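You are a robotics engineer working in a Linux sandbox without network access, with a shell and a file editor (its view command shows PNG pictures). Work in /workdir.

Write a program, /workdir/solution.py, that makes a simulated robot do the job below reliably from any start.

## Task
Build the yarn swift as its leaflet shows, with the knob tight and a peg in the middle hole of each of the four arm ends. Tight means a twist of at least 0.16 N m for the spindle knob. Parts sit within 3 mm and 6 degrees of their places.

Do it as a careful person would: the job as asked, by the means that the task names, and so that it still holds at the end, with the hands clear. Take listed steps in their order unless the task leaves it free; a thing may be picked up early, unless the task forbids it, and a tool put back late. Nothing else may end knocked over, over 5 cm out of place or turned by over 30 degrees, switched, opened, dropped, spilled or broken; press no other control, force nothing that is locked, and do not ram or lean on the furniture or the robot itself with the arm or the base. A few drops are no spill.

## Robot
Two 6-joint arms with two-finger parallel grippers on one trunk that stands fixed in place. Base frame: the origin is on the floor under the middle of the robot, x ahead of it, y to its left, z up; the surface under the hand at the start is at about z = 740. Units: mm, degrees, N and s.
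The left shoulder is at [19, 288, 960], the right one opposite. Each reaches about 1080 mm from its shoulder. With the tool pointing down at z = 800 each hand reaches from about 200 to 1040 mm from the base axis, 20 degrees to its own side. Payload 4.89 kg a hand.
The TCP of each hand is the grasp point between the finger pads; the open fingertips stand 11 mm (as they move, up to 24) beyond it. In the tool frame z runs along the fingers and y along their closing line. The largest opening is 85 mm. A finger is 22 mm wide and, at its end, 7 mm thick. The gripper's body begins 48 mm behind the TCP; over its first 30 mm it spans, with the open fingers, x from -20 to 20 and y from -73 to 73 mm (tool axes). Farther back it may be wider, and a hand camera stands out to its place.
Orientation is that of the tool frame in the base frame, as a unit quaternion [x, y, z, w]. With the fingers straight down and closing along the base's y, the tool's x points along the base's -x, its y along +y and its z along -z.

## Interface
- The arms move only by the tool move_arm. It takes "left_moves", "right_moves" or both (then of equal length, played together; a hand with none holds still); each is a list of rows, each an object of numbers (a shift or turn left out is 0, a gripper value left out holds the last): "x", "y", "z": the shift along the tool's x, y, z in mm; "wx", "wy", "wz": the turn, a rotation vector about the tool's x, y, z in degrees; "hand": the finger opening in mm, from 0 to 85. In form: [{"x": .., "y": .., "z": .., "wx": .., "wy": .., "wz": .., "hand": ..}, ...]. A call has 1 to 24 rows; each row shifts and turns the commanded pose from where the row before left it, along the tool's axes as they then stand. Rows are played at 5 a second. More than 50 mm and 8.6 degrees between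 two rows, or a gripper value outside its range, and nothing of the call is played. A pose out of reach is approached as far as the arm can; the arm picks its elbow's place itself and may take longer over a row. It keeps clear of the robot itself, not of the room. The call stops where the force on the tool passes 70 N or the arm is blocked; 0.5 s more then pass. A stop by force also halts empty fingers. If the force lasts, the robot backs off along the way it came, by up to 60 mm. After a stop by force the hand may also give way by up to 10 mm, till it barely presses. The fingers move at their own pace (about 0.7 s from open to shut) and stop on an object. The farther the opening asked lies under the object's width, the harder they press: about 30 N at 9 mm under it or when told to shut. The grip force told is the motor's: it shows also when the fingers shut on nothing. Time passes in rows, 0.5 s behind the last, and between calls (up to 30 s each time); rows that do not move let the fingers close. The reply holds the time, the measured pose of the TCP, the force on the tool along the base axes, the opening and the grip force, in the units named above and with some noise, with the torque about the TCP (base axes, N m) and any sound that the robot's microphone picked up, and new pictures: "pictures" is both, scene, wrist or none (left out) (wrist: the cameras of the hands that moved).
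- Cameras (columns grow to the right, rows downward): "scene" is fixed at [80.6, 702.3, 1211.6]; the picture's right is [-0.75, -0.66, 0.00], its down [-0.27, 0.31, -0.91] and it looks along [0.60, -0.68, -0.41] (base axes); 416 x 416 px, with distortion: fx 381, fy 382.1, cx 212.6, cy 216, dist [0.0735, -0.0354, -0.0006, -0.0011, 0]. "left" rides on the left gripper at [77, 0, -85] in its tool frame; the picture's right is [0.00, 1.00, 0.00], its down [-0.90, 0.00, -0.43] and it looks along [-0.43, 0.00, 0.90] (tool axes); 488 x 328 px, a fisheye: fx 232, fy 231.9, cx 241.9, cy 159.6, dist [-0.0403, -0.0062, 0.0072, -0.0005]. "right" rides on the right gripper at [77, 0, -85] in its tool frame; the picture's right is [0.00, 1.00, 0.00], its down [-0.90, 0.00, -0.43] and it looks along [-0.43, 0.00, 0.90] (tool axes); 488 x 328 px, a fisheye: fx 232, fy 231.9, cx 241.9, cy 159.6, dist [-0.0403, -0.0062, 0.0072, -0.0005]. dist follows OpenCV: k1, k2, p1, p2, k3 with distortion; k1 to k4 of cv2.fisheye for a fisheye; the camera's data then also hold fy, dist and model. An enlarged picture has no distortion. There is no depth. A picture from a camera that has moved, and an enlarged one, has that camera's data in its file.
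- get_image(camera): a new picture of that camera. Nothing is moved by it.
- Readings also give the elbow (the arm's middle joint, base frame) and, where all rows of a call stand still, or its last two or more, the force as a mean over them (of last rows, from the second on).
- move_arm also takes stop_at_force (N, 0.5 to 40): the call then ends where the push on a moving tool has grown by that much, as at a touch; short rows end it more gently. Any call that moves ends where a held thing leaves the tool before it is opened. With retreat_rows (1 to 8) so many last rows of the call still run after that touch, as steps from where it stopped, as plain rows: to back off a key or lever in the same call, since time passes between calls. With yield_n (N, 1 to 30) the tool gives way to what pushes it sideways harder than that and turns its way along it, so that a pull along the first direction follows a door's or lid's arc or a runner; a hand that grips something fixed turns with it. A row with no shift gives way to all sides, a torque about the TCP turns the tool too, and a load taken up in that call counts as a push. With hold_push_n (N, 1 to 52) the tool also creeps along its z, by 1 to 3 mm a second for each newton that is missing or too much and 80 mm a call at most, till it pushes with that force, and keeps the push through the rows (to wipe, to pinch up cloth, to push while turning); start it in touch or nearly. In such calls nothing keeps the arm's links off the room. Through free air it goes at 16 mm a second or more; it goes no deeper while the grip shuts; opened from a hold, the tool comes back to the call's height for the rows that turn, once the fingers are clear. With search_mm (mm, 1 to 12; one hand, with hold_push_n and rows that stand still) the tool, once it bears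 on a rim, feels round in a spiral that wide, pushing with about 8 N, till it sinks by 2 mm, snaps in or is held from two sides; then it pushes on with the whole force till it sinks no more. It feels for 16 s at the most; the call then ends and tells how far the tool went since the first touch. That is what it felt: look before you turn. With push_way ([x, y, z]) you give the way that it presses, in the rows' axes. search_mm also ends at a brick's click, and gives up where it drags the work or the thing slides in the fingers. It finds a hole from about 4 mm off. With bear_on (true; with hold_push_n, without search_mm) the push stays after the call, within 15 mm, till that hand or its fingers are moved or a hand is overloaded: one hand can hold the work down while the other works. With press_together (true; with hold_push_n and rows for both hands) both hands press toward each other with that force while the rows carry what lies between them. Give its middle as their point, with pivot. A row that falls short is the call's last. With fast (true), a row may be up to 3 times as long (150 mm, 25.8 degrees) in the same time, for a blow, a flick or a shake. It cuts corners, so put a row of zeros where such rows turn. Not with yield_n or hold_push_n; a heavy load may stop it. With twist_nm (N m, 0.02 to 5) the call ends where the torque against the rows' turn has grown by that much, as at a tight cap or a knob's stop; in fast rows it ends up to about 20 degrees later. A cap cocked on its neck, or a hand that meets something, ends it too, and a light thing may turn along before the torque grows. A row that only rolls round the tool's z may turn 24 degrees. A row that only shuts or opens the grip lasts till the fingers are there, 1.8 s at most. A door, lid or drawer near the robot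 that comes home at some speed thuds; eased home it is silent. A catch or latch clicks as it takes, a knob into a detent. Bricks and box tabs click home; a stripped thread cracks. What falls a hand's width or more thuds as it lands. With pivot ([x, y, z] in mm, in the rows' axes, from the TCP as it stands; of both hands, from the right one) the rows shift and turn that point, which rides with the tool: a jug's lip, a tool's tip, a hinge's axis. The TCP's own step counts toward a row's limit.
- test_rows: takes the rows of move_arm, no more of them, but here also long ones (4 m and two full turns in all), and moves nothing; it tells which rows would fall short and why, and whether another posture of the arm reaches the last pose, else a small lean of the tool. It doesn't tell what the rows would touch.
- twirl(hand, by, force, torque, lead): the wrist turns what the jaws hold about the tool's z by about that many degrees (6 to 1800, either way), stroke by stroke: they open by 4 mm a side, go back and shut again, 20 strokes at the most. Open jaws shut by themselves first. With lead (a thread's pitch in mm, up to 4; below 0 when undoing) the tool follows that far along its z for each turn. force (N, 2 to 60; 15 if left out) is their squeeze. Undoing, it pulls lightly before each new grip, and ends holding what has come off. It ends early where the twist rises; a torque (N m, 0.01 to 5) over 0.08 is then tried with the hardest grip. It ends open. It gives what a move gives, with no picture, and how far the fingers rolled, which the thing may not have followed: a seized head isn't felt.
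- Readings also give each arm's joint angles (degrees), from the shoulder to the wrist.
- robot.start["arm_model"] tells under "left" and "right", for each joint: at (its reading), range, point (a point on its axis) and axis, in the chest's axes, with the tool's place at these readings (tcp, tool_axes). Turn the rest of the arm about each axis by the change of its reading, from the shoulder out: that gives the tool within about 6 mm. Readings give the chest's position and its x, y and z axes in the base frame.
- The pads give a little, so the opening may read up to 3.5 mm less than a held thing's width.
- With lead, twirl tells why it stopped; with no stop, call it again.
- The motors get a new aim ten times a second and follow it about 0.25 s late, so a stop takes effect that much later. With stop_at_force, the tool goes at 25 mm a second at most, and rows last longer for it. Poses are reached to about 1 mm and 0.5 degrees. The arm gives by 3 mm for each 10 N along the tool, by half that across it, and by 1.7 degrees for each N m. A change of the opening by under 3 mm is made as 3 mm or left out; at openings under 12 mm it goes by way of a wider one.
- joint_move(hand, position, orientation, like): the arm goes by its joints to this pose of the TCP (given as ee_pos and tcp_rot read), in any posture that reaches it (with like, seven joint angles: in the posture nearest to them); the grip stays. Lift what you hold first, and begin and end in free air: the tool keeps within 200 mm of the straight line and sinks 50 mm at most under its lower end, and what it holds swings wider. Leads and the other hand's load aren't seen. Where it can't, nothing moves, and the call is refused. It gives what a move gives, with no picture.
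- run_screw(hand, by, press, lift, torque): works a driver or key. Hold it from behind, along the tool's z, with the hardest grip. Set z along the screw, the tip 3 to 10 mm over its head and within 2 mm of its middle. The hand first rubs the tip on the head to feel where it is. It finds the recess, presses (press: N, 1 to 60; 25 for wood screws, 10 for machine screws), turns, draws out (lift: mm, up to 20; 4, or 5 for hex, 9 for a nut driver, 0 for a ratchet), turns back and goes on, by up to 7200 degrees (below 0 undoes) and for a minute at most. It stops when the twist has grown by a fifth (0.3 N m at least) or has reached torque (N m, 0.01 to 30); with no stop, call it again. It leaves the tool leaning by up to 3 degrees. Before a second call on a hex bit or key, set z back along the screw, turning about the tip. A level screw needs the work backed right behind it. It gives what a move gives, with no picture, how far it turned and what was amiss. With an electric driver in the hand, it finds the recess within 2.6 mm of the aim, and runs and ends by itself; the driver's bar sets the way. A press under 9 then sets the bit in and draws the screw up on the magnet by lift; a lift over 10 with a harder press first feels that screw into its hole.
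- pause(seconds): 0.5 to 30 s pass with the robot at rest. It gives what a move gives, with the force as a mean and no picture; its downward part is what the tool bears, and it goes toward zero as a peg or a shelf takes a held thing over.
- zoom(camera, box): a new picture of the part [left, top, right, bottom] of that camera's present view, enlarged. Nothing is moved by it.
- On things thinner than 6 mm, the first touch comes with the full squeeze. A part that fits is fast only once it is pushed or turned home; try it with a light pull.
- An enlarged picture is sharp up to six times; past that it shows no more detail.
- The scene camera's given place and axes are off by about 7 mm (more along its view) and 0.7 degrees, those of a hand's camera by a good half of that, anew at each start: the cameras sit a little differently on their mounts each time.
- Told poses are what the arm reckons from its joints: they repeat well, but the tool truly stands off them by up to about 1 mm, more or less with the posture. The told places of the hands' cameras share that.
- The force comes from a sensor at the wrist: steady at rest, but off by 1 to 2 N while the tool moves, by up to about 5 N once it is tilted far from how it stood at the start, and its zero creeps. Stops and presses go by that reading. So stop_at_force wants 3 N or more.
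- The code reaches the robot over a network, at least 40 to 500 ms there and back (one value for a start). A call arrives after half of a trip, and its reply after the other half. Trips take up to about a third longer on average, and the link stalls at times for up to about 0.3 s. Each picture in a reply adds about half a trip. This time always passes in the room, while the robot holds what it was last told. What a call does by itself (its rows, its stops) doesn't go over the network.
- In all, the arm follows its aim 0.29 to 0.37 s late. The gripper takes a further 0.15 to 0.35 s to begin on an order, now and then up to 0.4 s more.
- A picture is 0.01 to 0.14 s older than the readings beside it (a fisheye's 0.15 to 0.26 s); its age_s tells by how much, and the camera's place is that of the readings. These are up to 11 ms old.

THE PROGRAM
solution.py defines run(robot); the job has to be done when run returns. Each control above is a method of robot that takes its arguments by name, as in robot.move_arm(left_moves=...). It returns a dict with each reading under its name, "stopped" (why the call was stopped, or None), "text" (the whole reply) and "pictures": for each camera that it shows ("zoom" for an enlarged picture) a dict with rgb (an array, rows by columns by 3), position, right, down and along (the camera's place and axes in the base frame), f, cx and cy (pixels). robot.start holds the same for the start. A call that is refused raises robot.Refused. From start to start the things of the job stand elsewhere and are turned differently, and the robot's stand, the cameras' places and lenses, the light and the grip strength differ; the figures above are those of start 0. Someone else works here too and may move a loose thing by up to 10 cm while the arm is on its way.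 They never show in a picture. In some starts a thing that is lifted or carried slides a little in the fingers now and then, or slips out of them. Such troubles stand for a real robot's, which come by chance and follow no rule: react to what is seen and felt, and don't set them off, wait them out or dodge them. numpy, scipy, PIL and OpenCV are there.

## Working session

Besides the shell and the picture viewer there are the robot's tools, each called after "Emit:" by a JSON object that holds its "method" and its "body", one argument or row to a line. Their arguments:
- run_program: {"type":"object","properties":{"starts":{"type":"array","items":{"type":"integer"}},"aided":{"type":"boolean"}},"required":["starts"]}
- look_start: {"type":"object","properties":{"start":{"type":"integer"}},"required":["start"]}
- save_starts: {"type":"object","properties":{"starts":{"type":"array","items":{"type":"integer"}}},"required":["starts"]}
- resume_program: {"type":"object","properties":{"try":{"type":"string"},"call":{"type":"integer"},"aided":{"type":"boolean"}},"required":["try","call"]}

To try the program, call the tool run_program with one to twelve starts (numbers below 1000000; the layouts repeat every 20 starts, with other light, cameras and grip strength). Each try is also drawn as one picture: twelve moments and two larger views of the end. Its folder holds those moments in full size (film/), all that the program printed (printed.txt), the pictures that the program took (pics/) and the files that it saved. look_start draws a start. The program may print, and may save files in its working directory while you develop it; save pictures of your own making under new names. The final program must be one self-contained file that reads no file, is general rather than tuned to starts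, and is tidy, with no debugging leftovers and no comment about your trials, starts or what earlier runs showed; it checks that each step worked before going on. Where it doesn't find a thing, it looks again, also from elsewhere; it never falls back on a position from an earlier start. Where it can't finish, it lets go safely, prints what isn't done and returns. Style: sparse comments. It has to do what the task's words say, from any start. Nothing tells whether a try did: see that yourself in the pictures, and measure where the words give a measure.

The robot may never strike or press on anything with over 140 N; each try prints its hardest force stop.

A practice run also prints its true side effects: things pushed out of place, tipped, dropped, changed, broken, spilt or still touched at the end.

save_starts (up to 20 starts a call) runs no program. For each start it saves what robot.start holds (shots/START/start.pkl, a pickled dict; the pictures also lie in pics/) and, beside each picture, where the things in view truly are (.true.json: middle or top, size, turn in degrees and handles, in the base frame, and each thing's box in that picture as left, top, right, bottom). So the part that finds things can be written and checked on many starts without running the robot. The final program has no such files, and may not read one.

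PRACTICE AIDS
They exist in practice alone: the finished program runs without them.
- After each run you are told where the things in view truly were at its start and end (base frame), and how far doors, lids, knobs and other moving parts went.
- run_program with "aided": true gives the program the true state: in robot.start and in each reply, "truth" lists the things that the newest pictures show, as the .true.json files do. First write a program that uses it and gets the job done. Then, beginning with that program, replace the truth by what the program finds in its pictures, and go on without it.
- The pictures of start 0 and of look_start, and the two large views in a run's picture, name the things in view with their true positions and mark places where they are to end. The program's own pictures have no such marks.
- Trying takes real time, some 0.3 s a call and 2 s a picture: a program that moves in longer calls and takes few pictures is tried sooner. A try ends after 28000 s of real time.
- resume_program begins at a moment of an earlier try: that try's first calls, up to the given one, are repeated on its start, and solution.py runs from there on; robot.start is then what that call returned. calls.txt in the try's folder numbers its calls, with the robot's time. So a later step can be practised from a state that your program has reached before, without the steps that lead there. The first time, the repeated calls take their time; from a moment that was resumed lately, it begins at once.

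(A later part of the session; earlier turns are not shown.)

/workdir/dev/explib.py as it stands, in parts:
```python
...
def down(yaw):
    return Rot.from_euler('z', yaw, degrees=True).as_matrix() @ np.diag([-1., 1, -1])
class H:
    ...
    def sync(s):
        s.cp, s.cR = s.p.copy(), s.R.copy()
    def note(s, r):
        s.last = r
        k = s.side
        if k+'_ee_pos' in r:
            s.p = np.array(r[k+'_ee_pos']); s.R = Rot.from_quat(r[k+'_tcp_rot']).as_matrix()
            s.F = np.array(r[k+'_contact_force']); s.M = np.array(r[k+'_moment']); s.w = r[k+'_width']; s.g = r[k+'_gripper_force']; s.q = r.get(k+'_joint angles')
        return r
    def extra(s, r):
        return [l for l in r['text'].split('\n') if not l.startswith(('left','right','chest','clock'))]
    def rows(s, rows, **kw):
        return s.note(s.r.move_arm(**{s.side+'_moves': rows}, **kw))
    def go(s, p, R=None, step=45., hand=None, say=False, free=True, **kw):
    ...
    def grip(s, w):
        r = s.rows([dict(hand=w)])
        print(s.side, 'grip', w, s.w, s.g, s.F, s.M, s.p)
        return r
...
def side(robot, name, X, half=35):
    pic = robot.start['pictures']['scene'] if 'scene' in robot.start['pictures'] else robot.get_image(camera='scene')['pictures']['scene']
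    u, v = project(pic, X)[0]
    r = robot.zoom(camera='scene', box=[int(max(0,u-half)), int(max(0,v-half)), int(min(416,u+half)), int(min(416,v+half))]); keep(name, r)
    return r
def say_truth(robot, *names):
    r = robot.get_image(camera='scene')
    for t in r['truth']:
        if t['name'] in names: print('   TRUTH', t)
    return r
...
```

```bash
cd /workdir; cat layouts.txt; cat dev/mosaic.py; cat dev/v0.py; cat dev/cal0.py; tail -20 runs/012_start0/calls.txt
```

```text
0 [545.6, 129.1, 1011.3] [506.1, -328.3, 1061.8] [  80.6  702.3 1211.6]
 | spindle foot 786,3 y80 | cross foot 677,273 y92 | bearing collar 597,314 y39 | pale arm 526,248 y-89 | dark arm 595,-135 y-89 | peg 691,-213 y-89 | peg 692,-273 y-89 | peg 751,-212 y-89 | peg 752,-272 y-89 | spindle knob 667,-95 y-16 | board 665,61 y-89[820.0, 340.0, 27.0]
1 [543.3, 137.1, 1032.7] [530.8, -352.2, 1092.4] [ 226.6  707.5 1182.5]
 | spindle foot 887,-127 y89 | cross foot 851,212 y-86 | bearing collar 732,284 y-125 | pale arm 625,200 y-90 | dark arm 683,-185 y-90 | peg 777,-266 y-90 | peg 776,-326 y-90 | peg 837,-266 y-90 | peg 836,-326 y-90 | spindle knob 748,-137 y74 | board 759,9 y-90
2 [531.5, 178.3, 1090.3] [538.5, -267.1, 1014.7] [  56.1 -476.3 1272.5]
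 | spindle foot 802,-34 y86 | cross foot 655,480 y-118 | bearing collar 778,370 y-100 | pale arm 521,350 y-91 | dark arm 577,-36 y-91 | peg 670,-117 y-91 | peg 670,-177 y-91 | peg 730,-118 y-91 | peg 729,-178 y-91 | spindle knob 632,23 y-90 | board 654,158 y-91
3 [582.2, 144.5, 1032.6] [588.1, -393.2, 1047.1] [   6.5  674.6 1158.5]
 | spindle foot 747,-21 y65 | cross foot 747,302 y86 | bearing collar 609,251 y-84 | pale arm 513,192 y-90 | dark arm 562,-2 y-91 | peg 668,-273 y-90 | peg 668,-333 y-90 | peg 728,-273 y-90 | peg 728,-333 y-90 | spindle knob 639,-147 y119 | board 648,2 y-90 | leaflet 968,153 y-90
4 [699.5, 291.7, 1006.5] [665.6, -377.9, 1048.9] [ 203.7 -686.5 1074.1]
 | spindle foot 883,69 y-77 | cross foot 791,358 y-93 | bearing collar 894,313 y-43 | pale arm 634,254 y-91 | dark arm 691,-132 y-91 | peg 784,-213 y-91 | peg 784,-273 y-91 | peg 844,-213 y-91 | peg 844,-273 y-91 | spindle knob 748,-118 y88 | board 767,63 y-91 | leaflet 1076,157 y-91
5 [650.4, 376.1, 1009.7] [670.6, -212.4, 1004.6] [  16.4  838.  1070.3]
 | spindle foot 670,237 y5 | cross foot 645,415 y-90 | bearing collar 583,481 y72 | pale arm 475,350 y-90 | dark arm 536,-35 y-90 | peg 630,-115 y-90 | peg 630,-175 y-90 | peg 690,-115 y-90 | peg 690,-175 y-90 | spindle knob 590,-33 y-35 | leaflet 925,264 y-92 | board 610,160 y-90 ??{'name': 'yellow baby jumper', 'centre': [922.0, -109.0, 769.0], 'corners': [[833.0, -151.0, 749.0], [992.0, -219.0, 749.0], [1016.0, -128.0, 750.0], [894.0, -29.0, 746.0]], 'top_z': 834.0, 'own_corners': [[881.0, -38.0, 746.0], [988.0, -220.0, 749.0], [973.0, -80.0, 748.0], [965.0, -81.0, 745.0]], 'lies_open': 0.21, 'neck': [959.0, -52.0, 759.0], 'box': [238, 212, 329, 276]} | finishing basket 925,-125 y-90
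6 [532.5, 175.6, 1074.1] [683.3, -275.3, 1000.4] [ 126.1  798.2 1060. ]
 | spindle foot 721,81 y-130 | cross foot 699,395 y-154 | bearing collar 712,261 y-55 | pale arm 525,250 y-90 | dark arm 586,-135 y-90 | peg 680,-215 y-90 | peg 680,-275 y-90 | peg 740,-215 y-90 | peg 740,-275 y-90 | spindle knob 636,-125 y-98 ??{'name': 'yellow baby jumper', 'centre': [972.0, -209.0, 769.0], 'corners': [[883.0, -251.0, 749.0], [1042.0, -319.0, 749.0], [1066.0, -228.0, 750.0], [944.0, -129.0, 746.0]], 'top_z': 834.0, 'own_corners': [[931.0, -138.0, 746.0], [1038.0, -320.0, 749.0], [1023.0, -180.0, 748.0], [1015.0, -181.0, 745.0]], 'lies_open': 0.21, 'neck': [1009.0, -152.0, 759.0], 'box': [226, 230, 316, 286]} | board 660,60 y-90 | finishing basket 975,-225 y-90
7 [519.3, 209.6, 1044.4] [654.0, -209.6, 1018.1] [ 117.4 -493.1 1191.6]
 | spindle foot 867,166 y94 | cross foot 770,414 y94 | bearing collar 708,436 y-170 | pale arm 615,295 y-88 | dark arm 687,-88 y-88 | peg 783,-165 y-88 | peg 785,-225 y-88 | peg 843,-164 y-88 | peg 845,-224 y-88 | spindle knob 768,-67 y115 | board 756,109 y-88
8 [652.1, 333.2, 1096.8] [631.0, -345.6, 1053.9] [  64.6  700.1 1185.8]
 | spindle foot 826,63 y122 | cross foot 822,410 y-56 | bearing collar 686,377 y-31 | pale arm 619,295 y-89 | dark arm 689,-88 y-89 | peg 784,-166 y-89 | peg 786,-226 y-89 | peg 844,-165 y-89 | peg 846,-225 y-89 | spindle knob 768,-91 y-89 | board 758,108 y-89
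9 [584.6, 319.5, 1097.4] [624.8, -204.7, 992.1] [ 566.6  901.  1292. ]
 | spindle foot 905,171 y-83 | cross foot 794,412 y12 | bearing collar 798,307 y-149 | pale arm 632,303 y-90 | dark arm 690,-83 y-90 | peg 784,-164 y-90 | peg 783,-224 y-90 | peg 844,-164 y-90 | peg 843,-224 y-90 | spindle knob 765,-56 y142 | board 766,112 y-90
10 [532.4, 175.6, 1089.1] [564.7, -300.2, 1066.8] [ 144.5 -709.1 1179.6]
 | spindle foot 715,-30 y-94 | cross foot 711,299 y-104 | bearing collar 573,268 y87 | pale arm 520,190 y-89 | dark arm 590,-194 y-89 | peg 686,-271 y-89 | peg 687,-331 y-89 | peg 746,-270 y-89 | peg 747,-330 y-89 | spindle knob 669,-197 y-89 | board 659,3 y-89
11 [514.2, 223.7, 1098.3] [636.8, -350.1, 999.0] [ 259.9 -717.  1095.1]
 | spindle foot 802,38 y70 | cross foot 760,346 y-104 | bearing collar 660,318 y-74 | pale arm 575,250 y-90 | dark arm 636,-135 y-90 | peg 730,-215 y-90 | peg 730,-275 y-90 | peg 790,-215 y-90 | peg 790,-275 y-90 | spindle knob 718,-162 y136 | board 710,60 y-90
12 [586.2, 231.1, 1031.3] [370.0, -635.2, 1043.5] [ -21.2  666.5 1311.9]
 | spindle foot 798,50 y-45 | cross foot 801,348 y-75 | bearing collar 707,336 y-59 | pale arm 613,240 y-90 | dark arm 675,-145 y-90 | peg 769,-225 y-90 | peg 769,-285 y-90 | peg 829,-225 y-90 | peg 829,-285 y-90 | spindle knob 724,-97 y-166 | board 748,50 y-90
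13 [611.8, 107.2, 1017.6] [611.7, -422.5, 1056.0] [  125.1 -1166.5  1203.2]
 | spindle foot 716,84 y-98 | cross foot 642,215 y-91 | bearing collar 585,277 y-85 | pale arm 470,154 y-91 | dark arm 523,-232 y-91 | peg 616,-314 y-91 | peg 615,-374 y-91 | peg 676,-315 y-91 | peg 675,-375 y-91 | spindle knob 587,-218 y13 | board 602,-39 y-91 | leaflet 916,130 y-89 ??{'name': 'yellow baby jumper', 'centre': [922.0, -309.0, 769.0], 'corners': [[833.0, -351.0, 749.0], [992.0, -419.0, 749.0], [1016.0, -328.0, 750.0], [894.0, -229.0, 746.0]], 'top_z': 834.0, 'own_corners': [[881.0, -238.0, 746.0], [988.0, -420.0, 749.0], [973.0, -280.0, 748.0], [965.0, -281.0, 745.0]], 'lies_open': 0.21, 'neck': [959.0, -252.0, 759.0], 'box': [244, 218, 325, 272]} | finishing basket 925,-325 y-90
14 [665.3, 218.5, 1061.3] [494.5, -264.8, 1062.0] [ 131.   734.5 1163.2]
 | spindle foot 911,19 y-86 | cross foot 843,315 y80 | bearing collar 740,322 y-89 | pale arm 629,295 y-89 | dark arm 695,-90 y-89 | peg 790,-168 y-89 | peg 790,-228 y-89 | peg 850,-168 y-89 | peg 850,-228 y-89 | spindle knob 774,-94 y-89 | board 766,106 y-89
15 [698.2, 398.6, 1003.0] [639.4, -145.9, 1001.5] [ 228.4  884.8 1207.6]
 | spindle foot 755,170 y-43 | cross foot 731,424 y-88 | bearing collar 652,366 y103 | pale arm 564,353 y-88 | dark arm 638,-29 y-88 | peg 735,-106 y-88 | peg 737,-166 y-88 | peg 795,-104 y-88 | peg 797,-164 y-88 | spindle knob 717,-32 y-88 | board 705,168 y-88 | leaflet 1022,305 y-92 ??{'name': 'yellow baby jumper', 'centre': [1022.0, -109.0, 769.0], 'corners': [[933.0, -151.0, 749.0], [1092.0, -219.0, 749.0], [1116.0, -128.0, 750.0], [994.0, -29.0, 746.0]], 'top_z': 834.0, 'own_corners': [[981.0, -38.0, 746.0], [1088.0, -220.0, 749.0], [1073.0, -80.0, 748.0], [1065.0, -81.0, 745.0]], 'lies_open': 0.21, 'neck':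 [1059.0, -52.0, 759.0], 'box': [212, 268, 293, 308]}
16 [534.1, 169.7, 1051.4] [570.0, -315.3, 993.4] [ 198.  -652.4 1284.2]
 | spindle foot 703,18 y-70 | cross foot 656,354 y-93 | bearing collar 779,295 y-140 | pale arm 521,234 y-89 | dark arm 588,-150 y-89 | peg 684,-229 y-89 | peg 684,-289 y-89 | peg 744,-228 y-89 | peg 744,-288 y-89 | spindle knob 664,-173 y-74 | board 659,46 y-89
17 [549.6, 106.2, 1059.6] [577.2, -384.5, 1029.4] [ 106.8 1054.4 1349.3]
 | spindle foot 774,-12 y101 | cross foot 770,269 y110 | bearing collar 634,315 y-177 | pale arm 514,199 y-90 | dark arm 578,-186 y-90 | peg 672,-265 y-90 | peg 673,-325 y-90 | peg 732,-265 y-90 | peg 733,-325 y-90 | spindle knob 657,-190 y-90 | board 650,10 y-90
18 [583.2, 280.3, 1092.4] [516.2, -218.2, 1063.9] [  85.8 -550.7 1209.5]
 | spindle foot 724,83 y-120 | cross foot 690,365 y-91 | bearing collar 758,366 y41 | pale arm 518,304 y-91 | dark arm 570,-82 y-91 | peg 663,-164 y-91 | peg 661,-224 y-91 | peg 723,-166 y-91 | peg 721,-226 y-91 | spindle knob 661,-106 y-81 | board 649,111 y-91
19 [540.1, 149.6, 1079.3] [606.2, -343.2, 1102.1] [ 310.3  888.1 1075.6]
 | spindle foot 670,169 y-100 | cross foot 618,389 y-19 | bearing collar 507,261 y25 | pale arm 440,78 y-88 | dark arm 531,-152 y-88 | peg 627,-229 y-88 | peg 629,-289 y-88 | peg 687,-227 y-88 | peg 689,-287 y-88 | spindle knob 590,-154 y-54 | board 599,46 y-88 | leaflet 909,198 y-93
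import sys,pickle,cv2,numpy as np
def mosaic(ims,names,cols=4,size=488):
    out=[]
    for im,n in zip(ims,names):
        s=size/max(im.shape[:2]); im=cv2.resize(im,None,fx=s,fy=s,interpolation=cv2.INTER_AREA if s<1 else cv2.INTER_CUBIC)
        c=np.zeros((size,size,3),np.uint8); c[:im.shape[0],:im.shape[1]]=im[:size,:size]
        cv2.putText(c,str(n),(4,16),0,.5,(0,255,0),1); out.append(c)
    while len(out)%cols: out.append(np.zeros_like(out[0]))
    return np.vstack([np.hstack(out[i:i+cols]) for i in range(0,len(out),cols)])
if __name__=='__main__':
    L=pickle.load(open(sys.argv[1],'rb'))
    if len(sys.argv)>2: L=[l for l in L if eval(sys.argv[2],dict(n=l['name'],cam=l['cam']))]
    cv2.imwrite('/workdir/m.png',mosaic([l['pic']['rgb'][:,:,::-1].copy() for l in L],[l['name'] for l in L]))
import numpy as np, cv2, pickle
from scipy.spatial.transform import Rotation as Rot
from scipy.optimize import least_squares
from scipy.ndimage import map_coordinates, gaussian_filter
np.set_printoptions(precision=2, suppress=True, linewidth=200)
class V:
    def __init__(s,pic,cal=np.zeros(6)):
        s.pic=pic; s.rgb=pic['rgb']; s.set(cal)
    def set(s,cal):
        pic=s.pic
        A=np.array([pic['right'],pic['down'],pic['along']]).T
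        s.pos=pic['position']+A@cal[:3]; s.A=A@Rot.from_rotvec(np.radians(cal[3:])).as_matrix(); return s
    def project(s,X):
        pic=s.pic
        c=(np.asarray(X,float)-s.pos)@s.A
        if pic.get('model')=='fisheye':
            r=np.hypot(c[...,0],c[...,1]); t=np.arctan2(r,c[...,2]); k=pic['dist']
            q=t*(1+k[0]*t**2+k[1]*t**4+k[2]*t**6+k[3]*t**8)/np.maximum(r,1e-9)
        else: q=1/c[...,2]
        return np.stack([pic['cx']+pic['f']*c[...,0]*q,pic['cy']+pic.get('fy',pic['f'])*c[...,1]*q],-1)
    def plane(s,o,a,b,ha,hb,res):
        i,j=np.meshgrid(np.arange(-ha,ha,res),np.arange(-hb,hb,res))
        uv=s.project(np.array(o)+i[...,None]*np.array(a)+j[...,None]*np.array(b)).astype(np.float32)
        return cv2.remap(s.rgb,uv[...,0],uv[...,1],cv2.INTER_CUBIC)
    def on(s,uv,z):
        pic=s.pic; uv=np.atleast_2d(uv)
        d=np.c_[(uv[:,0]-pic['cx'])/pic['f'],(uv[:,1]-pic['cy'])/pic['f'],np.ones(len(uv))]@s.A.T
        return s.pos+d*((z-s.pos[2])/d[:,2])[:,None]
from v0 import *
L=pickle.load(open('/workdir/runs/004_start0/log.pkl','rb'))
Z=[l for l in L if l['cam']=='zoom' and l['name'].startswith('pale') and 'mid' not in l['name']]
k=1952/1932
seeds=[[(94,308),(271,303),(450,298)],[(219,112),(225,307),(231,464)],[(68,352),(220,275),(388,189)],[(259,46),(263,257),(266,425)]]
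obs=[]
for l,ss in zip(Z,seeds):
    v=V(l['pic']); g=gaussian_filter(np.log(v.rgb[...,0]+8.),1)
    for s in ss:
        c=np.array(s)*k
        a=np.linspace(0,2*np.pi,60,endpoint=False); r=np.arange(10,36,.25)
        P=c+r[None,:,None]*np.stack([np.cos(a),np.sin(a)],1)[:,None]
        g=gaussian_filter(v.rgb[...,0].astype(float),1)
        pr=map_coordinates(g,[P[...,1],P[...,0]],order=1,mode='nearest'); i=np.argmax(np.gradient(pr,axis=1),1)
        q=P[np.arange(60),i]; W=v.on(q,767)
        f=least_squares(lambda p:np.hypot(*(W[:,:2]-p[:2]).T)-p[2],[*W[:,:2].mean(0),4],loss='soft_l1',f_scale=.1)
        print(l['name'],f.x,np.std(f.fun), v.pos)
        obs.append((v,int(round((f.x[1]-98)/35))+1,v.project([*f.x[:2],767]),q))
def res(p,full=False):
    o=[]
    for v,j,uv,q in obs:
        v.set(p[:6]); o.append(v.on(uv,767)[0,:2]-p[6+2*j:8+2*j])
    return np.ravel(o)
f=least_squares(res,[0]*6+[528,63,528,98,528,133]); print(f.x); print(f.fun.reshape(-1,2))
for v,j,uv,q in obs:
    W=v.on(q,767); print(np.median(np.hypot(*(W[:,:2]-v.on(uv,767)[0,:2]).T)),end=' ')
131 188.3 s get_image
132 188.4 s zoom
133 188.5 s get_image
134 189.5 s move_arm
135 193.6 s move_arm
136 194.8 s move_arm
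137 194.9 s get_image
138 195.9 s move_arm
139 195.9 s get_image
140 197.5 s move_arm
141 199.1 s move_arm
142 201.2 s move_arm
143 201.3 s get_image
144 204.5 s move_arm
145 205.5 s move_arm
146 206.4 s move_arm
147 206.5 s get_image
148 206.6 s zoom
149 206.7 s zoom
150 206.9 s get_image
```

```bash
cd /workdir; cat > dev/exp_knob.py <<'EOF'
def run(robot):
    robot.start.update(robot.pause(seconds=.5))
    L, h = H(robot,'left'), H(robot,'right')
    robot.start['pictures'] = robot.get_image(camera='scene')['pictures']
    C = np.array([*h.p[:2], 0.])
    print(h.p, h.w, h.q)
    say_truth(robot, 'spindle knob', 'spindle foot')
    r = h.go([*h.cp[:2], 835], step=2, free=False, stop_at_force=3, say=True)
    side(robot, 'touch', C+825*Z, 20); say_truth(robot, 'spindle knob', 'spindle foot')
    r = h.rows([dict(z=0)]*2, hold_push_n=3, search_mm=2); print('SEARCH', h.p, h.F, h.extra(r), r['clock']); h.sync()
    side(robot, 'search', C+825*Z, 20); say_truth(robot, 'spindle knob', 'spindle foot')
    for k in range(3):
        r = h.note(robot.twirl(hand='right', by=360, force=15, torque=.06, lead=1))
        print('TWIRL', h.p, h.F, h.M, h.w, h.q[6], r['stopped'], h.extra(r), r['clock'], [k for k in r if not k.startswith(('left','right','chest'))]); h.sync()
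        side(robot, 'twirl', C+825*Z, 20); say_truth(robot, 'spindle knob', 'spindle foot', 'dark swift arm', 'pale swift arm')
EOF
cat dev/explib.py dev/exp_knob.py > solution.py
```

```text
(no output)
```

Emit:
{"method": "resume_program", "body": {
  "try": "012_start0",
  "call": 150,
  "aided": true
}}

```text
start 0: the program ran to its end; ended at 336 s after 18 calls; force stops 0; side effects: none; picture: runs/013_start0/film.png
truly, at the start (base frame, mm): spindle foot middle [786.0, 3.0, 790.0], turned 80.0 degrees; cross foot middle [677.0, 273.0, 760.0], turned 92.0 degrees; bearing collar middle [597.0, 314.0, 766.0], turned 39.0 degrees; pale swift arm middle [526.0, 248.0, 759.0], turned -89.0 degrees; dark swift arm middle [595.0, -135.0, 759.0], turned -89.0 degrees; swift peg middle [691.0, -213.0, 810.0], turned -89.0 degrees; swift peg middle [692.0, -273.0, 810.0], turned -89.0 degrees; swift peg middle [751.0, -212.0, 810.0], turned -89.0 degrees; swift peg middle [752.0, -272.0, 810.0], turned -89.0 degrees; spindle knob middle [667.0, -95.0, 764.0], turned -16.0 degrees; swift board middle [665.0, 61.0, 753.0], turned -89.0 degrees
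truly, at the end (base frame, mm): spindle foot middle [662.0, 18.0, 790.0], turned -46.0 degrees; cross foot middle [662.0, 18.0, 760.0], turned -135.0 degrees; bearing collar middle [662.0, 18.0, 784.0], turned 38.0 degrees; pale swift arm middle [662.0, 18.0, 807.0], turned 134.0 degrees; dark swift arm middle [662.0, 18.0, 807.0], turned 44.0 degrees; swift peg middle [691.0, -213.0, 810.0], turned -89.0 degrees; swift peg middle [692.0, -273.0, 810.0], turned -89.0 degrees; swift peg middle [751.0, -212.0, 810.0], turned -89.0 degrees; swift peg middle [752.0, -272.0, 810.0], turned -89.0 degrees; spindle knob middle [662.0, 18.0, 833.0], turned 75.0 degrees; swift board middle [665.0, 61.0, 753.0], turned -89.0 degrees; swift leaflet middle [981.0, 193.0, 873.0], turned -89.0 degrees; yellow baby jumper middle [972.0, -209.0, 769.0], its own corners (two of the hem, then the upper outer ends) [[931.0, -138.0, 746.0], [1038.0, -320.0, 749.0], [1023.0, -180.0, 748.0], [1015.0, -181.0, 745.0]], the middle of its top edge [1009.0, -152.0, 759.0], 21% lying open; finishing basket middle [975.0, -225.0, 780.0], turned -90.0 degrees
 17.0, 836.0], 'size': [32.0, 32.0, 26.0], 'yaw': 76.0, 'tilt': 0, 'foot_top_z': [823.0, 849.0]}
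TWIRL [662.5  17.5 852.5] [ 0.5 -0.2  0.2] [0.04 0.06 0.01] 47.1 24.9 None ['fingers rolled: 360.0', 'strokes: 4'] 262.0 ['stopped', 'text', 'clock', 'fingers rolled', 'strokes', 'truth', 'pictures']
   TRUTH {'name': 'spindle foot', 'centre': [662.0, 17.0, 790.0], 'size': [260.0, 40.0, 78.0], 'yaw': -45.0, 'tilt': 0, 'foot_top_z': [751.0, 829.0]}
   TRUTH {'name': 'pale swift arm', 'centre': [662.0, 17.0, 807.0], 'size': [400.0, 30.0, 16.0], 'yaw': 134.0, 'tilt': 0, 'foot_top_z': [799.0, 815.0]}
   TRUTH {'name': 'dark swift arm', 'centre': [662.0, 17.0, 807.0], 'size': [400.0, 30.0, 16.0], 'yaw': 44.0, 'tilt': 0, 'foot_top_z': [799.0, 815.0]}
   TRUTH {'name': 'spindle knob', 'centre': [662.0, 17.0, 835.0], 'size': [32.0, 32.0, 26.0], 'yaw': 75.0, 'tilt': 0, 'foot_top_z': [822.0, 848.0]}
TWIRL [662.8  17.8 852.2] [0.2 0.  0.5] [ 0.01  0.02 -0.01] 47.1 25.1 None ['fingers rolled: 360.0', 'strokes: 4'] 299.6 ['stopped', 'text', 'clock', 'fingers rolled', 'strokes', 'truth', 'pictures']
   TRUTH {'name': 'spindle foot', 'centre': [662.0, 18.0, 790.0], 'size': [260.0, 40.0, 78.0], 'yaw': -46.0, 'tilt': 0, 'foot_top_z': [751.0, 829.0]}
   TRUTH {'name': 'pale swift arm', 'centre': [662.0, 18.0, 807.0], 'size': [400.0, 30.0, 16.0], 'yaw': 134.0, 'tilt': 0, 'foot_top_z': [799.0, 815.0]}
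   TRUTH {'name': 'dark swift arm', 'centre': [662.0, 18.0, 807.0], 'size': [400.0, 30.0, 16.0], 'yaw': 44.0, 'tilt': 0, 'foot_top_z': [799.0, 815.0]}
   TRUTH {'name': 'spindle knob', 'centre': [662.0, 18.0, 834.0], 'size': [32.0, 32.0, 26.0], 'yaw': 75.0, 'tilt': 0, 'foot_top_z': [821.0, 847.0]}
TWIRL [662.   18.1 852.2] [ 0.3 -0.5  0. ] [0.07 0.05 0.01] 47.1 24.9 None ['fingers rolled: 360.0', 'strokes: 4'] 336.1 ['stopped', 'text', 'clock', 'fingers rolled', 'strokes', 'truth', 'pictures']
   TRUTH {'name': 'spindle foot', 'centre': [662.0, 18.0, 790.0], 'size': [260.0, 40.0, 78.0], 'yaw': -46.0, 'tilt': 0, 'foot_top_z': [751.0, 829.0]}
   TRUTH {'name': 'pale swift arm', 'centre': [662.0, 18.0, 807.0], 'size': [400.0, 30.0, 16.0], 'yaw': 134.0, 'tilt': 0, 'foot_top_z': [799.0, 815.0]}
   TRUTH {'name': 'dark swift arm', 'centre': [662.0, 18.0, 807.0], 'size': [400.0, 30.0, 16.0], 'yaw': 44.0, 'tilt': 0, 'foot_top_z': [799.0, 815.0]}
   TRUTH {'name': 'spindle knob', 'centre': [662.0, 18.0, 833.0], 'size': [32.0, 32.0, 26.0], 'yaw': 75.0, 'tilt': 0, 'foot_top_z': [820.0, 846.0]}
```

```bash
cd /workdir; cut -c1-260 runs/013_start0/printed.txt | head -20; python3 dev/mosaic.py runs/013_start0/log.pkl "cam=='zoom'"
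```

```text
[664.1  18.1 867.9] 30.7 [25.6, 41.4, 0.0, 74.0, 115.2, 89.9, 25.5]
   TRUTH {'name': 'spindle foot', 'centre': [664.0, 18.0, 790.0], 'size': [260.0, 40.0, 78.0], 'yaw': -45.0, 'tilt': 0, 'foot_top_z': [751.0, 829.0]}
   TRUTH {'name': 'spindle knob', 'centre': [663.0, 17.0, 851.0], 'size': [32.0, 32.0, 26.0], 'yaw': 75.0, 'tilt': 1, 'foot_top_z': [838.0, 864.0]}
right go [664.1  18.1 835. ] err [-0.2 -0.2 17.5] [-0.23 -0.    0.  ] F [ 0.3 -0.1  0.7] M [-0.06 -0.02  0.02] w 30.7 29.8 j7 25.5 stopped in row 11 (right hand): the force on the tool changed by as much as was asked; the commanded pose now lies on the row's l
   TRUTH {'name': 'spindle foot', 'centre': [663.0, 17.0, 790.0], 'size': [260.0, 40.0, 78.0], 'yaw': -45.0, 'tilt': 0, 'foot_top_z': [751.0, 830.0]}
   TRUTH {'name': 'spindle knob', 'centre': [663.0, 17.0, 836.0], 'size': [32.0, 32.0, 26.0], 'yaw': 75.0, 'tilt': 0, 'foot_top_z': [823.0, 849.0]}
SEARCH [662.3  18.  852.7] [-1.8  1.8  1.6] ['the right tool went since the first touch: [-1.9, 0.0, 0.1]'] 228.6
   TRUTH {'name': 'spindle foot', 'centre': [662.0, 18.0, 790.0], 'size': [260.0, 40.0, 78.0], 'yaw': -45.0, 'tilt': 0, 'foot_top_z': [751.0, 830.0]}
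   TRUTH {'name': 'spindle knob', 'centre': [661.0, 17.0, 836.0], 'size': [32.0, 32.0, 26.0], 'yaw': 76.0, 'tilt': 0, 'foot_top_z': [823.0, 849.0]}
TWIRL [662.5  17.5 852.5] [ 0.5 -0.2  0.2] [0.04 0.06 0.01] 47.1 24.9 None ['fingers rolled: 360.0', 'strokes: 4'] 262.0 ['stopped', 'text', 'clock', 'fingers rolled', 'strokes', 'truth', 'pictures']
   TRUTH {'name': 'spindle foot', 'centre': [662.0, 17.0, 790.0], 'size': [260.0, 40.0, 78.0], 'yaw': -45.0, 'tilt': 0, 'foot_top_z': [751.0, 829.0]}
   TRUTH {'name': 'pale swift arm', 'centre': [662.0, 17.0, 807.0], 'size': [400.0, 30.0, 16.0], 'yaw': 134.0, 'tilt': 0, 'foot_top_z': [799.0, 815.0]}
   TRUTH {'name': 'dark swift arm', 'centre': [662.0, 17.0, 807.0], 'size': [400.0, 30.0, 16.0], 'yaw': 44.0, 'tilt': 0, 'foot_top_z': [799.0, 815.0]}
   TRUTH {'name': 'spindle knob', 'centre': [662.0, 17.0, 835.0], 'size': [32.0, 32.0, 26.0], 'yaw': 75.0, 'tilt': 0, 'foot_top_z': [822.0, 848.0]}
TWIRL [662.8  17.8 852.2] [0.2 0.  0.5] [ 0.01  0.02 -0.01] 47.1 25.1 None ['fingers rolled: 360.0', 'strokes: 4'] 299.6 ['stopped', 'text', 'clock', 'fingers rolled', 'strokes', 'truth', 'pictures']
   TRUTH {'name': 'spindle foot', 'centre': [662.0, 18.0, 790.0], 'size': [260.0, 40.0, 78.0], 'yaw': -46.0, 'tilt': 0, 'foot_top_z': [751.0, 829.0]}
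   TRUTH {'name': 'pale swift arm', 'centre': [662.0, 18.0, 807.0], 'size': [400.0, 30.0, 16.0], 'yaw': 134.0, 'tilt': 0, 'foot_top_z': [799.0, 815.0]}
   TRUTH {'name': 'dark swift arm', 'centre': [662.0, 18.0, 807.0], 'size': [400.0, 30.0, 16.0], 'yaw': 44.0, 'tilt': 0, 'foot_top_z': [799.0, 815.0]}
   TRUTH {'name': 'spindle knob', 'centre': [662.0, 18.0, 834.0], 'size': [32.0, 32.0, 26.0], 'yaw': 75.0, 'tilt': 0, 'foot_top_z': [821.0, 847.0]}
TWIRL [662.   18.1 852.2] [ 0.3 -0.5  0. ] [0.07 0.05 0.01] 47.1 24.9 None ['fingers rolled: 360.0', 'strokes: 4'] 336.1 ['stopped', 'text', 'clock', 'fingers rolled', 'strokes', 'truth', 'pictures']
```

View /workdir/m.png

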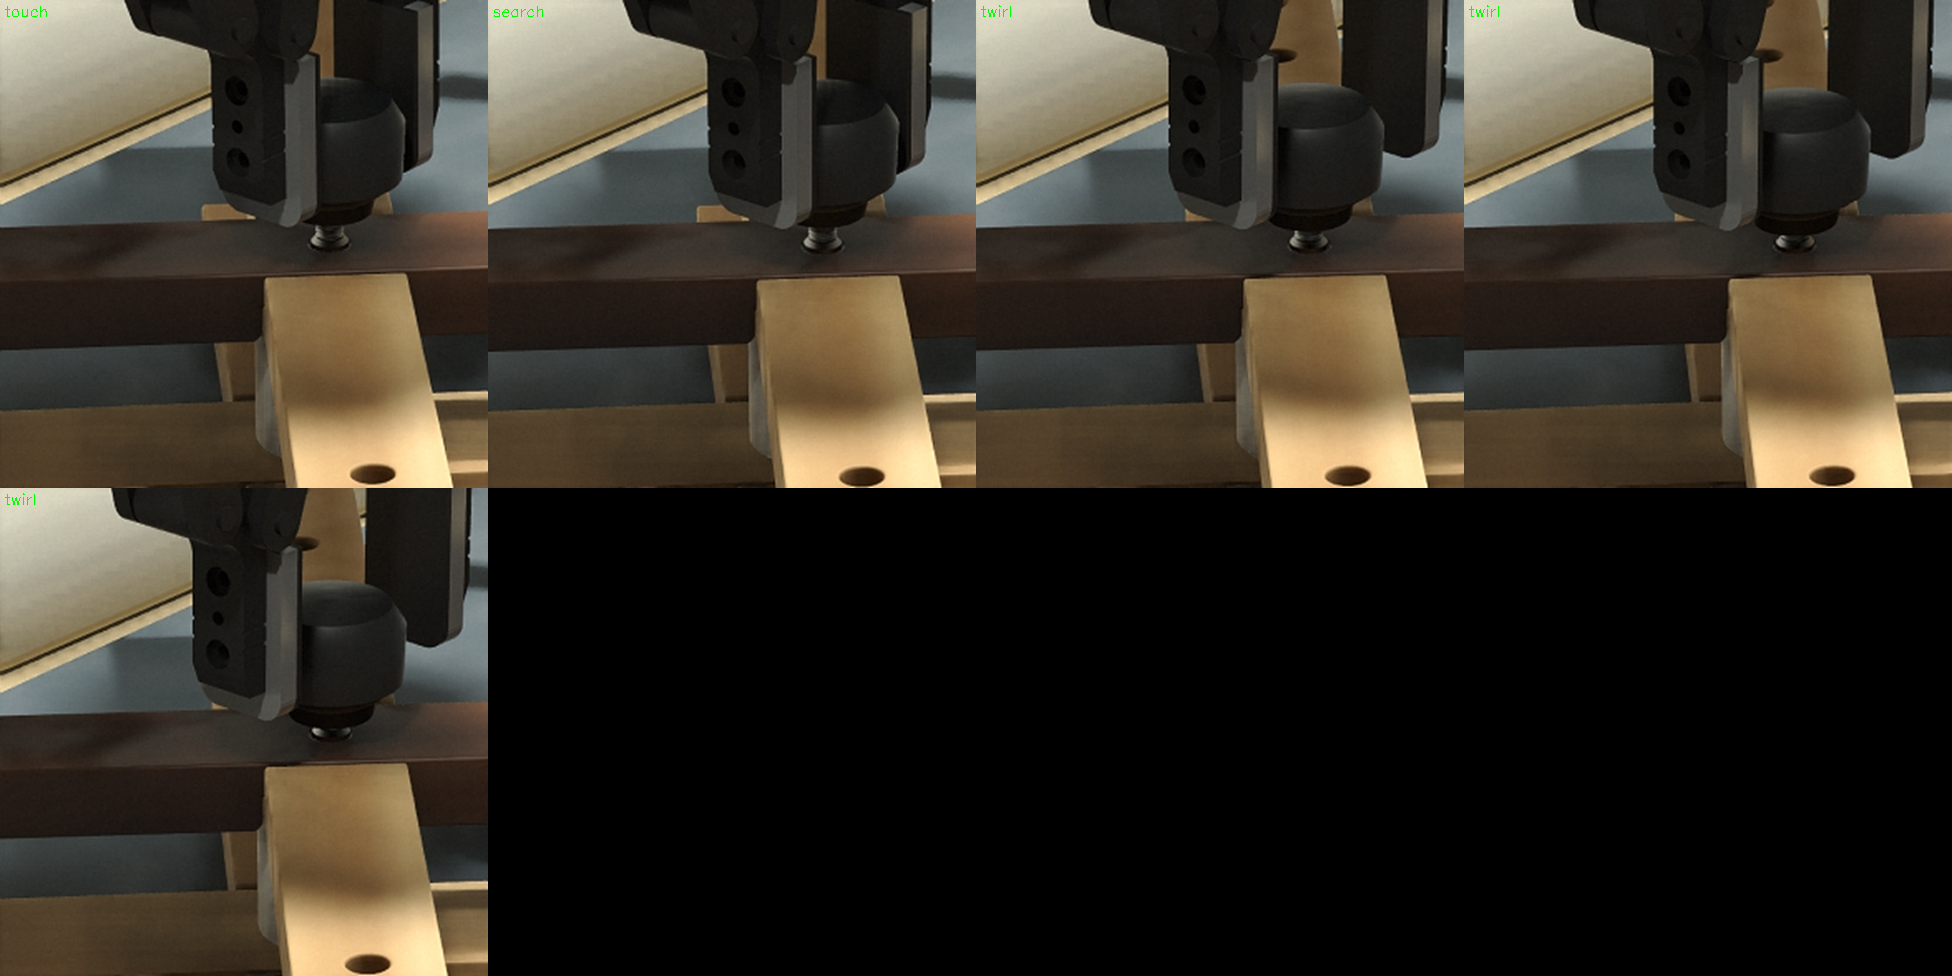

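```bash
cd /workdir; tail -5 runs/013_start0/calls.txt; cat > dev/exp_knob.py <<'EOF'
import time
def run(robot):
    robot.start.update(robot.pause(seconds=.5))
    L, h = H(robot,'left'), H(robot,'right')
    robot.start['pictures'] = robot.get_image(camera='scene')['pictures']
    C = np.array([*h.p[:2], 0.])
    for k in range(3):
        t = time.time()
        r = h.note(robot.twirl(hand='right', by=1800, force=15, torque=.06, lead=1))
        print('TWIRL', h.p, h.F, h.M, h.w, h.q[6], r['stopped'], h.extra(r), r['clock'], time.time()-t); h.sync()
        side(robot, 'twirl', C+825*Z, 20); say_truth(robot, 'spindle knob', 'spindle foot', 'dark swift arm')
        if r['fingers rolled'] < 1700: break
EOF
cat dev/explib.py dev/exp_knob.py > solution.py
```

```text
164 299.7 s zoom
165 299.8 s get_image
166 336.1 s twirl
167 336.2 s zoom
168 336.3 s get_image
```

Emit:
{"method": "resume_program", "body": {
  "try": "013_start0",
  "call": 168,
  "aided": true
}}

```text
start 0: the program ran to its end; ended at 407 s after 5 calls; force stops 0; side effects: none; picture: runs/014_start0/film.png
truly, at the start (base frame, mm): spindle foot middle [786.0, 3.0, 790.0], turned 80.0 degrees; cross foot middle [677.0, 273.0, 760.0], turned 92.0 degrees; bearing collar middle [597.0, 314.0, 766.0], turned 39.0 degrees; pale swift arm middle [526.0, 248.0, 759.0], turned -89.0 degrees; dark swift arm middle [595.0, -135.0, 759.0], turned -89.0 degrees; swift peg middle [691.0, -213.0, 810.0], turned -89.0 degrees; swift peg middle [692.0, -273.0, 810.0], turned -89.0 degrees; swift peg middle [751.0, -212.0, 810.0], turned -89.0 degrees; swift peg middle [752.0, -272.0, 810.0], turned -89.0 degrees; spindle knob middle [667.0, -95.0, 764.0], turned -16.0 degrees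; swift board middle [665.0, 61.0, 753.0], turned -89.0 degrees
truly, at the end (base frame, mm): spindle foot middle [662.0, 18.0, 790.0], turned -46.0 degrees; cross foot middle [662.0, 18.0, 760.0], turned -135.0 degrees; bearing collar middle [662.0, 18.0, 784.0], turned 38.0 degrees; pale swift arm middle [662.0, 18.0, 807.0], turned 134.0 degrees; dark swift arm middle [662.0, 18.0, 807.0], turned 44.0 degrees; swift peg middle [691.0, -213.0, 810.0], turned -89.0 degrees; swift peg middle [692.0, -273.0, 810.0], turned -89.0 degrees; swift peg middle [751.0, -212.0, 810.0], turned -89.0 degrees; swift peg middle [752.0, -272.0, 810.0], turned -89.0 degrees; spindle knob middle [662.0, 18.0, 830.0], turned -54.0 degrees; swift board middle [665.0, 61.0, 753.0], turned -89.0 degrees; swift leaflet middle [981.0, 193.0, 873.0], turned -89.0 degrees; yellow baby jumper middle [972.0, -209.0, 769.0], its own corners (two of the hem, then the upper outer ends) [[931.0, -138.0, 746.0], [1038.0, -320.0, 749.0], [1023.0, -180.0, 748.0], [1015.0, -181.0, 745.0]], the middle of its top edge [1009.0, -152.0, 759.0], 21% lying open; finishing basket middle [975.0, -225.0, 780.0], turned -90.0 degrees
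TWIRL [663.3  19.1 850.9] [0.  0.  0.1] [ 0.    0.   -0.01] 47.1 154.2 None ['fingers rolled: 850.0', 'strokes: 6'] 407.2 163.2943389415741
   TRUTH {'name': 'spindle foot', 'centre': [662.0, 18.0, 790.0], 'size': [260.0, 40.0, 78.0], 'yaw': -46.0, 'tilt': 0, 'foot_top_z': [751.0, 829.0]}
   TRUTH {'name': 'dark swift arm', 'centre': [662.0, 18.0, 807.0], 'size': [400.0, 30.0, 16.0], 'yaw': 44.0, 'tilt': 0, 'foot_top_z': [799.0, 815.0]}
   TRUTH {'name': 'spindle knob', 'centre': [662.0, 18.0, 830.0], 'size': [32.0, 32.0, 26.0], 'yaw': -54.0, 'tilt': 0, 'foot_top_z': [817.0, 843.0]}
```

```bash
cd /workdir; tail -3 runs/014_start0/calls.txt; cat > dev/exp_knob.py <<'EOF'
import time
def run(robot):
    robot.start.update(robot.pause(seconds=.5))
    L, h = H(robot,'left'), H(robot,'right')
    robot.start['pictures'] = robot.get_image(camera='scene')['pictures']
    C = np.array([*h.p[:2], 0.])
    side(robot, 'before', C+825*Z, 20)
    print(h.p, h.q, Rot.from_matrix(h.R@down(0).T).as_rotvec()*57.3)
    h.go(h.p-4*Z)
    h.grip(18)
    for k in range(6):
        t = time.time()
        r = h.rows([dict(wz=4)]*3+[dict(wz=0)]*2, twist_nm=.25)
        print('ROLL', h.p, h.F, h.M, h.w, h.q[6], r['stopped'], h.extra(r), r['clock'], time.time()-t); h.sync()
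        say_truth(robot, 'spindle knob', 'spindle foot')
        if r['stopped']: break
    print(r['text'])
    r = robot.pause(seconds=1); print(r['text'])
    side(robot, 'after', C+825*Z, 20)
EOF
cat dev/explib.py dev/exp_knob.py > solution.py
```

```text
171 407.2 s twirl
172 407.3 s zoom
173 407.4 s get_image
```

Emit:
{"method": "resume_program", "body": {
  "try": "014_start0",
  "call": 173,
  "aided": true
}}

```text
start 0: the program ran to its end; ended at 421 s after 19 calls; force stops 0; side effects: sw knob is still touched; picture: runs/015_start0/film.png
truly, at the start (base frame, mm): spindle foot middle [786.0, 3.0, 790.0], turned 80.0 degrees; cross foot middle [677.0, 273.0, 760.0], turned 92.0 degrees; bearing collar middle [597.0, 314.0, 766.0], turned 39.0 degrees; pale swift arm middle [526.0, 248.0, 759.0], turned -89.0 degrees; dark swift arm middle [595.0, -135.0, 759.0], turned -89.0 degrees; swift peg middle [691.0, -213.0, 810.0], turned -89.0 degrees; swift peg middle [692.0, -273.0, 810.0], turned -89.0 degrees; swift peg middle [751.0, -212.0, 810.0], turned -89.0 degrees; swift peg middle [752.0, -272.0, 810.0], turned -89.0 degrees; spindle knob middle [667.0, -95.0, 764.0], turned -16.0 degrees; swift board middle [665.0, 61.0, 753.0], turned -89.0 degrees
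truly, at the end (base frame, mm): spindle foot middle [662.0, 16.0, 791.0], turned -45.0 degrees; cross foot middle [662.0, 16.0, 760.0], turned -135.0 degrees; bearing collar middle [662.0, 16.0, 784.0], turned 38.0 degrees; pale swift arm middle [662.0, 16.0, 807.0], turned 134.0 degrees; dark swift arm middle [662.0, 16.0, 807.0], turned 44.0 degrees; swift peg middle [691.0, -213.0, 810.0], turned -89.0 degrees; swift peg middle [692.0, -273.0, 810.0], turned -89.0 degrees; swift peg middle [751.0, -212.0, 810.0], turned -89.0 degrees; swift peg middle [752.0, -272.0, 810.0], turned -89.0 degrees; spindle knob middle [662.0, 16.0, 831.0], turned -75.0 degrees; swift board middle [665.0, 61.0, 753.0], turned -89.0 degrees; swift leaflet middle [981.0, 193.0, 873.0], turned -89.0 degrees; yellow baby jumper middle [972.0, -209.0, 769.0], its own corners (two of the hem, then the upper outer ends) [[931.0, -138.0, 746.0], [1038.0, -320.0, 749.0], [1023.0, -180.0, 748.0], [1015.0, -181.0, 745.0]], the middle of its top edge [1009.0, -152.0, 759.0], 21% lying open; finishing basket middle [975.0, -225.0, 780.0], turned -90.0 degrees
 844.0]}
ROLL [663.6  17.4 847.4] [-3.6  4.2  1.9] [-0.33 -0.22  0.  ] 30.7 175.4 None [] 418.3 4.149952173233032
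   TRUTH {'name': 'spindle foot', 'centre': [662.0, 17.0, 791.0], 'size': [260.0, 40.0, 78.0], 'yaw': -45.0, 'tilt': 0, 'foot_top_z': [751.0, 831.0]}
   TRUTH {'name': 'spindle knob', 'centre': [662.0, 17.0, 831.0], 'size': [32.0, 32.0, 26.0], 'yaw': -75.0, 'tilt': 1, 'foot_top_z': [818.0, 844.0]}
ROLL [663.3  16.8 847.4] [-3.6  4.6  2.4] [-0.32 -0.23  0.01] 30.7 175.4 None [] 419.4 3.750349283218384
   TRUTH {'name': 'spindle foot', 'centre': [662.0, 16.0, 791.0], 'size': [260.0, 40.0, 78.0], 'yaw': -45.0, 'tilt': 0, 'foot_top_z': [751.0, 831.0]}
   TRUTH {'name': 'spindle knob', 'centre': [662.0, 16.0, 831.0], 'size': [32.0, 32.0, 26.0], 'yaw': -75.0, 'tilt': 0, 'foot_top_z': [818.0, 844.0]}
clock: 419.4
left_ee_pos: [549.2, 330.0, 948.4]
left_tcp_rot: [0.0, 1.0, 0.0, 0.0]
left_contact_force: [0.4, 0.0, 0.5]
left_moment: [0.02, 0.06, -0.01]
left_width: 42.5
left_gripper_force: 0.1
left_joint angles: [-5.2, 5.1, 0.0, 114.4, 119.5, 90.0, -5.2]
left_elbow: [98.0, 416.0, 1383.0]
right_ee_pos: [663.3, 16.8, 847.4]
right_tcp_rot: [0.966, 0.257, 0.007, -0.011]
right_contact_force: [-3.6, 4.6, 2.4]
right_moment: [-0.32, -0.23, 0.01]
right_width: 30.7
right_gripper_force: 29.5
right_joint angles: [25.2, 41.9, 0.0, 76.8, 119.8, 88.9, 175.4]
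right_elbow: [313.9, -293.0, 1276.2]
right hand out of reach, approached as far as the arm can: row 1 (row 1: joint 6 at its end (1 is at the shoulder); short by 1.0 mm and 4.0 degrees)
right joints allow a turn about the tool's z of: [0.0, -350.0]
chest position: [-0.1, 0.0, 960.2]
chest axes: [[1.0, 0.0, 0.0002], [0.0, 1.0, -0.0001], [-0.0002, 0.0001, 1.0]]
clock: 421.1
left_ee_pos: [549.3, 329.9, 948.4]
left_tcp_rot: [0.0, 1.0, 0.0, 0.0]
left_contact_force: [0.4, 0.0, 0.4]
left_mean force: [0.41, 0.1, 0.41]
left_moment: [0.02, 0.06, -0.01]
left_width: 42.5
left_gripper_force: 0.0
left_joint angles: [-5.2, 5.1, 0.0, 114.4, 119.5, 90.0, -5.2]
left_elbow: [98.0, 416.0, 1383.0]
right_ee_pos: [663.7, 16.5, 847.2]
right_tcp_rot: [0.966, 0.257, 0.007, -0.01]
right_contact_force: [-3.1, 3.8, 2.0]
right_mean force: [-3.33, 4.12, 2.1]
right_moment: [-0.35, -0.29, 0.02]
right_width: 30.7
right_gripper_force: 29.9
right_joint angles: [25.2, 42.0, 0.0, 76.8, 119.8, 89.0, 175.4]
right_elbow: [313.9, -293.0, 1276.2]
chest position: [-0.1, 0.0, 960.2]
chest axes: [[1.0, 0.0, 0.0001], [0.0, 1.0, -0.0001], [-0.0001, 0.0001, 1.0]]
```

```bash
cd /workdir; cut -c1-300 runs/015_start0/printed.txt | head -60;  python3 dev/mosaic.py runs/015_start0/log.pkl "cam=='zoom'"
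```

```text
[662.8  19.1 850.9] [25.4, 41.9, 0.0, 76.3, 119.2, 89.2, 154.2] [   1.29    1.   -128.82]
right grip 18 30.7 29.8 [-0.3  0.3  0.9] [ 0.   -0.01 -0.01] [663.   19.2 846.8]
ROLL [663.3  19.  846.9] [0.1 0.  0.6] [-0.16 -0.18  0.02] 30.7 166.3 None [] 413.2 6.152328729629517
   TRUTH {'name': 'spindle foot', 'centre': [662.0, 18.0, 790.0], 'size': [260.0, 40.0, 78.0], 'yaw': -46.0, 'tilt': 0, 'foot_top_z': [751.0, 830.0]}
   TRUTH {'name': 'spindle knob', 'centre': [662.0, 18.0, 830.0], 'size': [32.0, 32.0, 26.0], 'yaw': -66.0, 'tilt': 0, 'foot_top_z': [817.0, 844.0]}
ROLL [663.3  18.7 846.9] [-0.2  1.2  0.6] [-0.14 -0.29  0.04] 30.7 175.3 None [] 414.7 4.969065189361572
   TRUTH {'name': 'spindle foot', 'centre': [662.0, 18.0, 790.0], 'size': [260.0, 40.0, 78.0], 'yaw': -46.0, 'tilt': 0, 'foot_top_z': [751.0, 830.0]}
   TRUTH {'name': 'spindle knob', 'centre': [662.0, 18.0, 830.0], 'size': [32.0, 32.0, 26.0], 'yaw': -75.0, 'tilt': 0, 'foot_top_z': [817.0, 844.0]}
ROLL [663.1  18.2 847.1] [-0.3  3.   0.1] [-0.15 -0.18  0.03] 30.7 175.7 None [] 415.9 3.4610795974731445
   TRUTH {'name': 'spindle foot', 'centre': [662.0, 17.0, 790.0], 'size': [260.0, 40.0, 78.0], 'yaw': -46.0, 'tilt': 0, 'foot_top_z': [751.0, 830.0]}
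   TRUTH {'name': 'spindle knob', 'centre': [662.0, 17.0, 830.0], 'size': [32.0, 32.0, 26.0], 'yaw': -75.0, 'tilt': 0, 'foot_top_z': [817.0, 844.0]}
ROLL [663.1  17.9 847.1] [-3.5  3.6  0.7] [-0.12 -0.23  0.03] 30.7 175.6 None [] 417.0 3.2186882495880127
   TRUTH {'name': 'spindle foot', 'centre': [662.0, 17.0, 791.0], 'size': [260.0, 40.0, 78.0], 'yaw': -45.0, 'tilt': 0, 'foot_top_z': [751.0, 830.0]}
   TRUTH {'name': 'spindle knob', 'centre': [662.0, 17.0, 831.0], 'size': [32.0, 32.0, 26.0], 'yaw': -75.0, 'tilt': 0, 'foot_top_z': [817.0, 844.0]}
ROLL [663.6  17.4 847.4] [-3.6  4.2  1.9] [-0.33 -0.22  0.  ] 30.7 175.4 None [] 418.3 4.149952173233032
   TRUTH {'name': 'spindle foot', 'centre': [662.0, 17.0, 791.0], 'size': [260.0, 40.0, 78.0], 'yaw': -45.0, 'tilt': 0, 'foot_top_z': [751.0, 831.0]}
   TRUTH {'name': 'spindle knob', 'centre': [662.0, 17.0, 831.0], 'size': [32.0, 32.0, 26.0], 'yaw': -75.0, 'tilt': 1, 'foot_top_z': [818.0, 844.0]}
ROLL [663.3  16.8 847.4] [-3.6  4.6  2.4] [-0.32 -0.23  0.01] 30.7 175.4 None [] 419.4 3.750349283218384
   TRUTH {'name': 'spindle foot', 'centre': [662.0, 16.0, 791.0], 'size': [260.0, 40.0, 78.0], 'yaw': -45.0, 'tilt': 0, 'foot_top_z': [751.0, 831.0]}
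   TRUTH {'name': 'spindle knob', 'centre': [662.0, 16.0, 831.0], 'size': [32.0, 32.0, 26.0], 'yaw': -75.0, 'tilt': 0, 'foot_top_z': [818.0, 844.0]}
clock: 419.4
left_ee_pos: [549.2, 330.0, 948.4]
left_tcp_rot: [0.0, 1.0, 0.0, 0.0]
left_contact_force: [0.4, 0.0, 0.5]
left_moment: [0.02, 0.06, -0.01]
left_width: 42.5
left_gripper_force: 0.1
left_joint angles: [-5.2, 5.1, 0.0, 114.4, 119.5, 90.0, -5.2]
left_elbow: [98.0, 416.0, 1383.0]
right_ee_pos: [663.3, 16.8, 847.4]
right_tcp_rot: [0.966, 0.257, 0.007, -0.011]
right_contact_force: [-3.6, 4.6, 2.4]
right_moment: [-0.32, -0.23, 0.01]
right_width: 30.7
right_gripper_force: 29.5
right_joint angles: [25.2, 41.9, 0.0, 76.8, 119.8, 88.9, 175.4]
right_elbow: [313.9, -293.0, 1276.2]
right hand out of reach, approached as far as the arm can: row 1 (row 1: joint 6 at its end (1 is at the shoulder); short by 1.0 mm and 4.0 degrees)
right joints allow a turn about the tool's z of: [0.0, -350.0]
chest position: [-0.1, 0.0, 960.2]
chest axes: [[1.0, 0.0, 0.0002], [0.0, 1.0, -0.0001], [-0.0002, 0.0001, 1.0]]
clock: 421.1
left_ee_pos: [549.3, 329.9, 948.4]
left_tcp_rot: [0.0, 1.0, 0.0, 0.0]
left_contact_force: [0.4, 0.0, 0.4]
left_mean force: [0.41, 0.1, 0.41]
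left_moment: [0.02, 0.06, -0.01]
left_width: 42.5
left_gripper_force: 0.0
left_joint angles: [-5.2, 5.1, 0.0, 114.4, 119.5, 90.0, -5.2]
left_elbow: [98.0, 416.0, 1383.0]
right_ee_pos: [663.7, 16.5, 847.2]
right_tcp_rot: [0.966, 0.257, 0.007, -0.01]
right_contact_force: [-3.1, 3.8, 2.0]
right_mean force: [-3.33, 4.12, 2.1]
right_moment: [-0.35, -0.29, 0.02]
right_width: 30.7
right_gripper_force: 29.9
right_joint angles: [25.2, 42.0, 0.0, 76.8, 119.8, 89.0, 175.4]
right_elbow: [313.9, -293.0, 1276.2]
```

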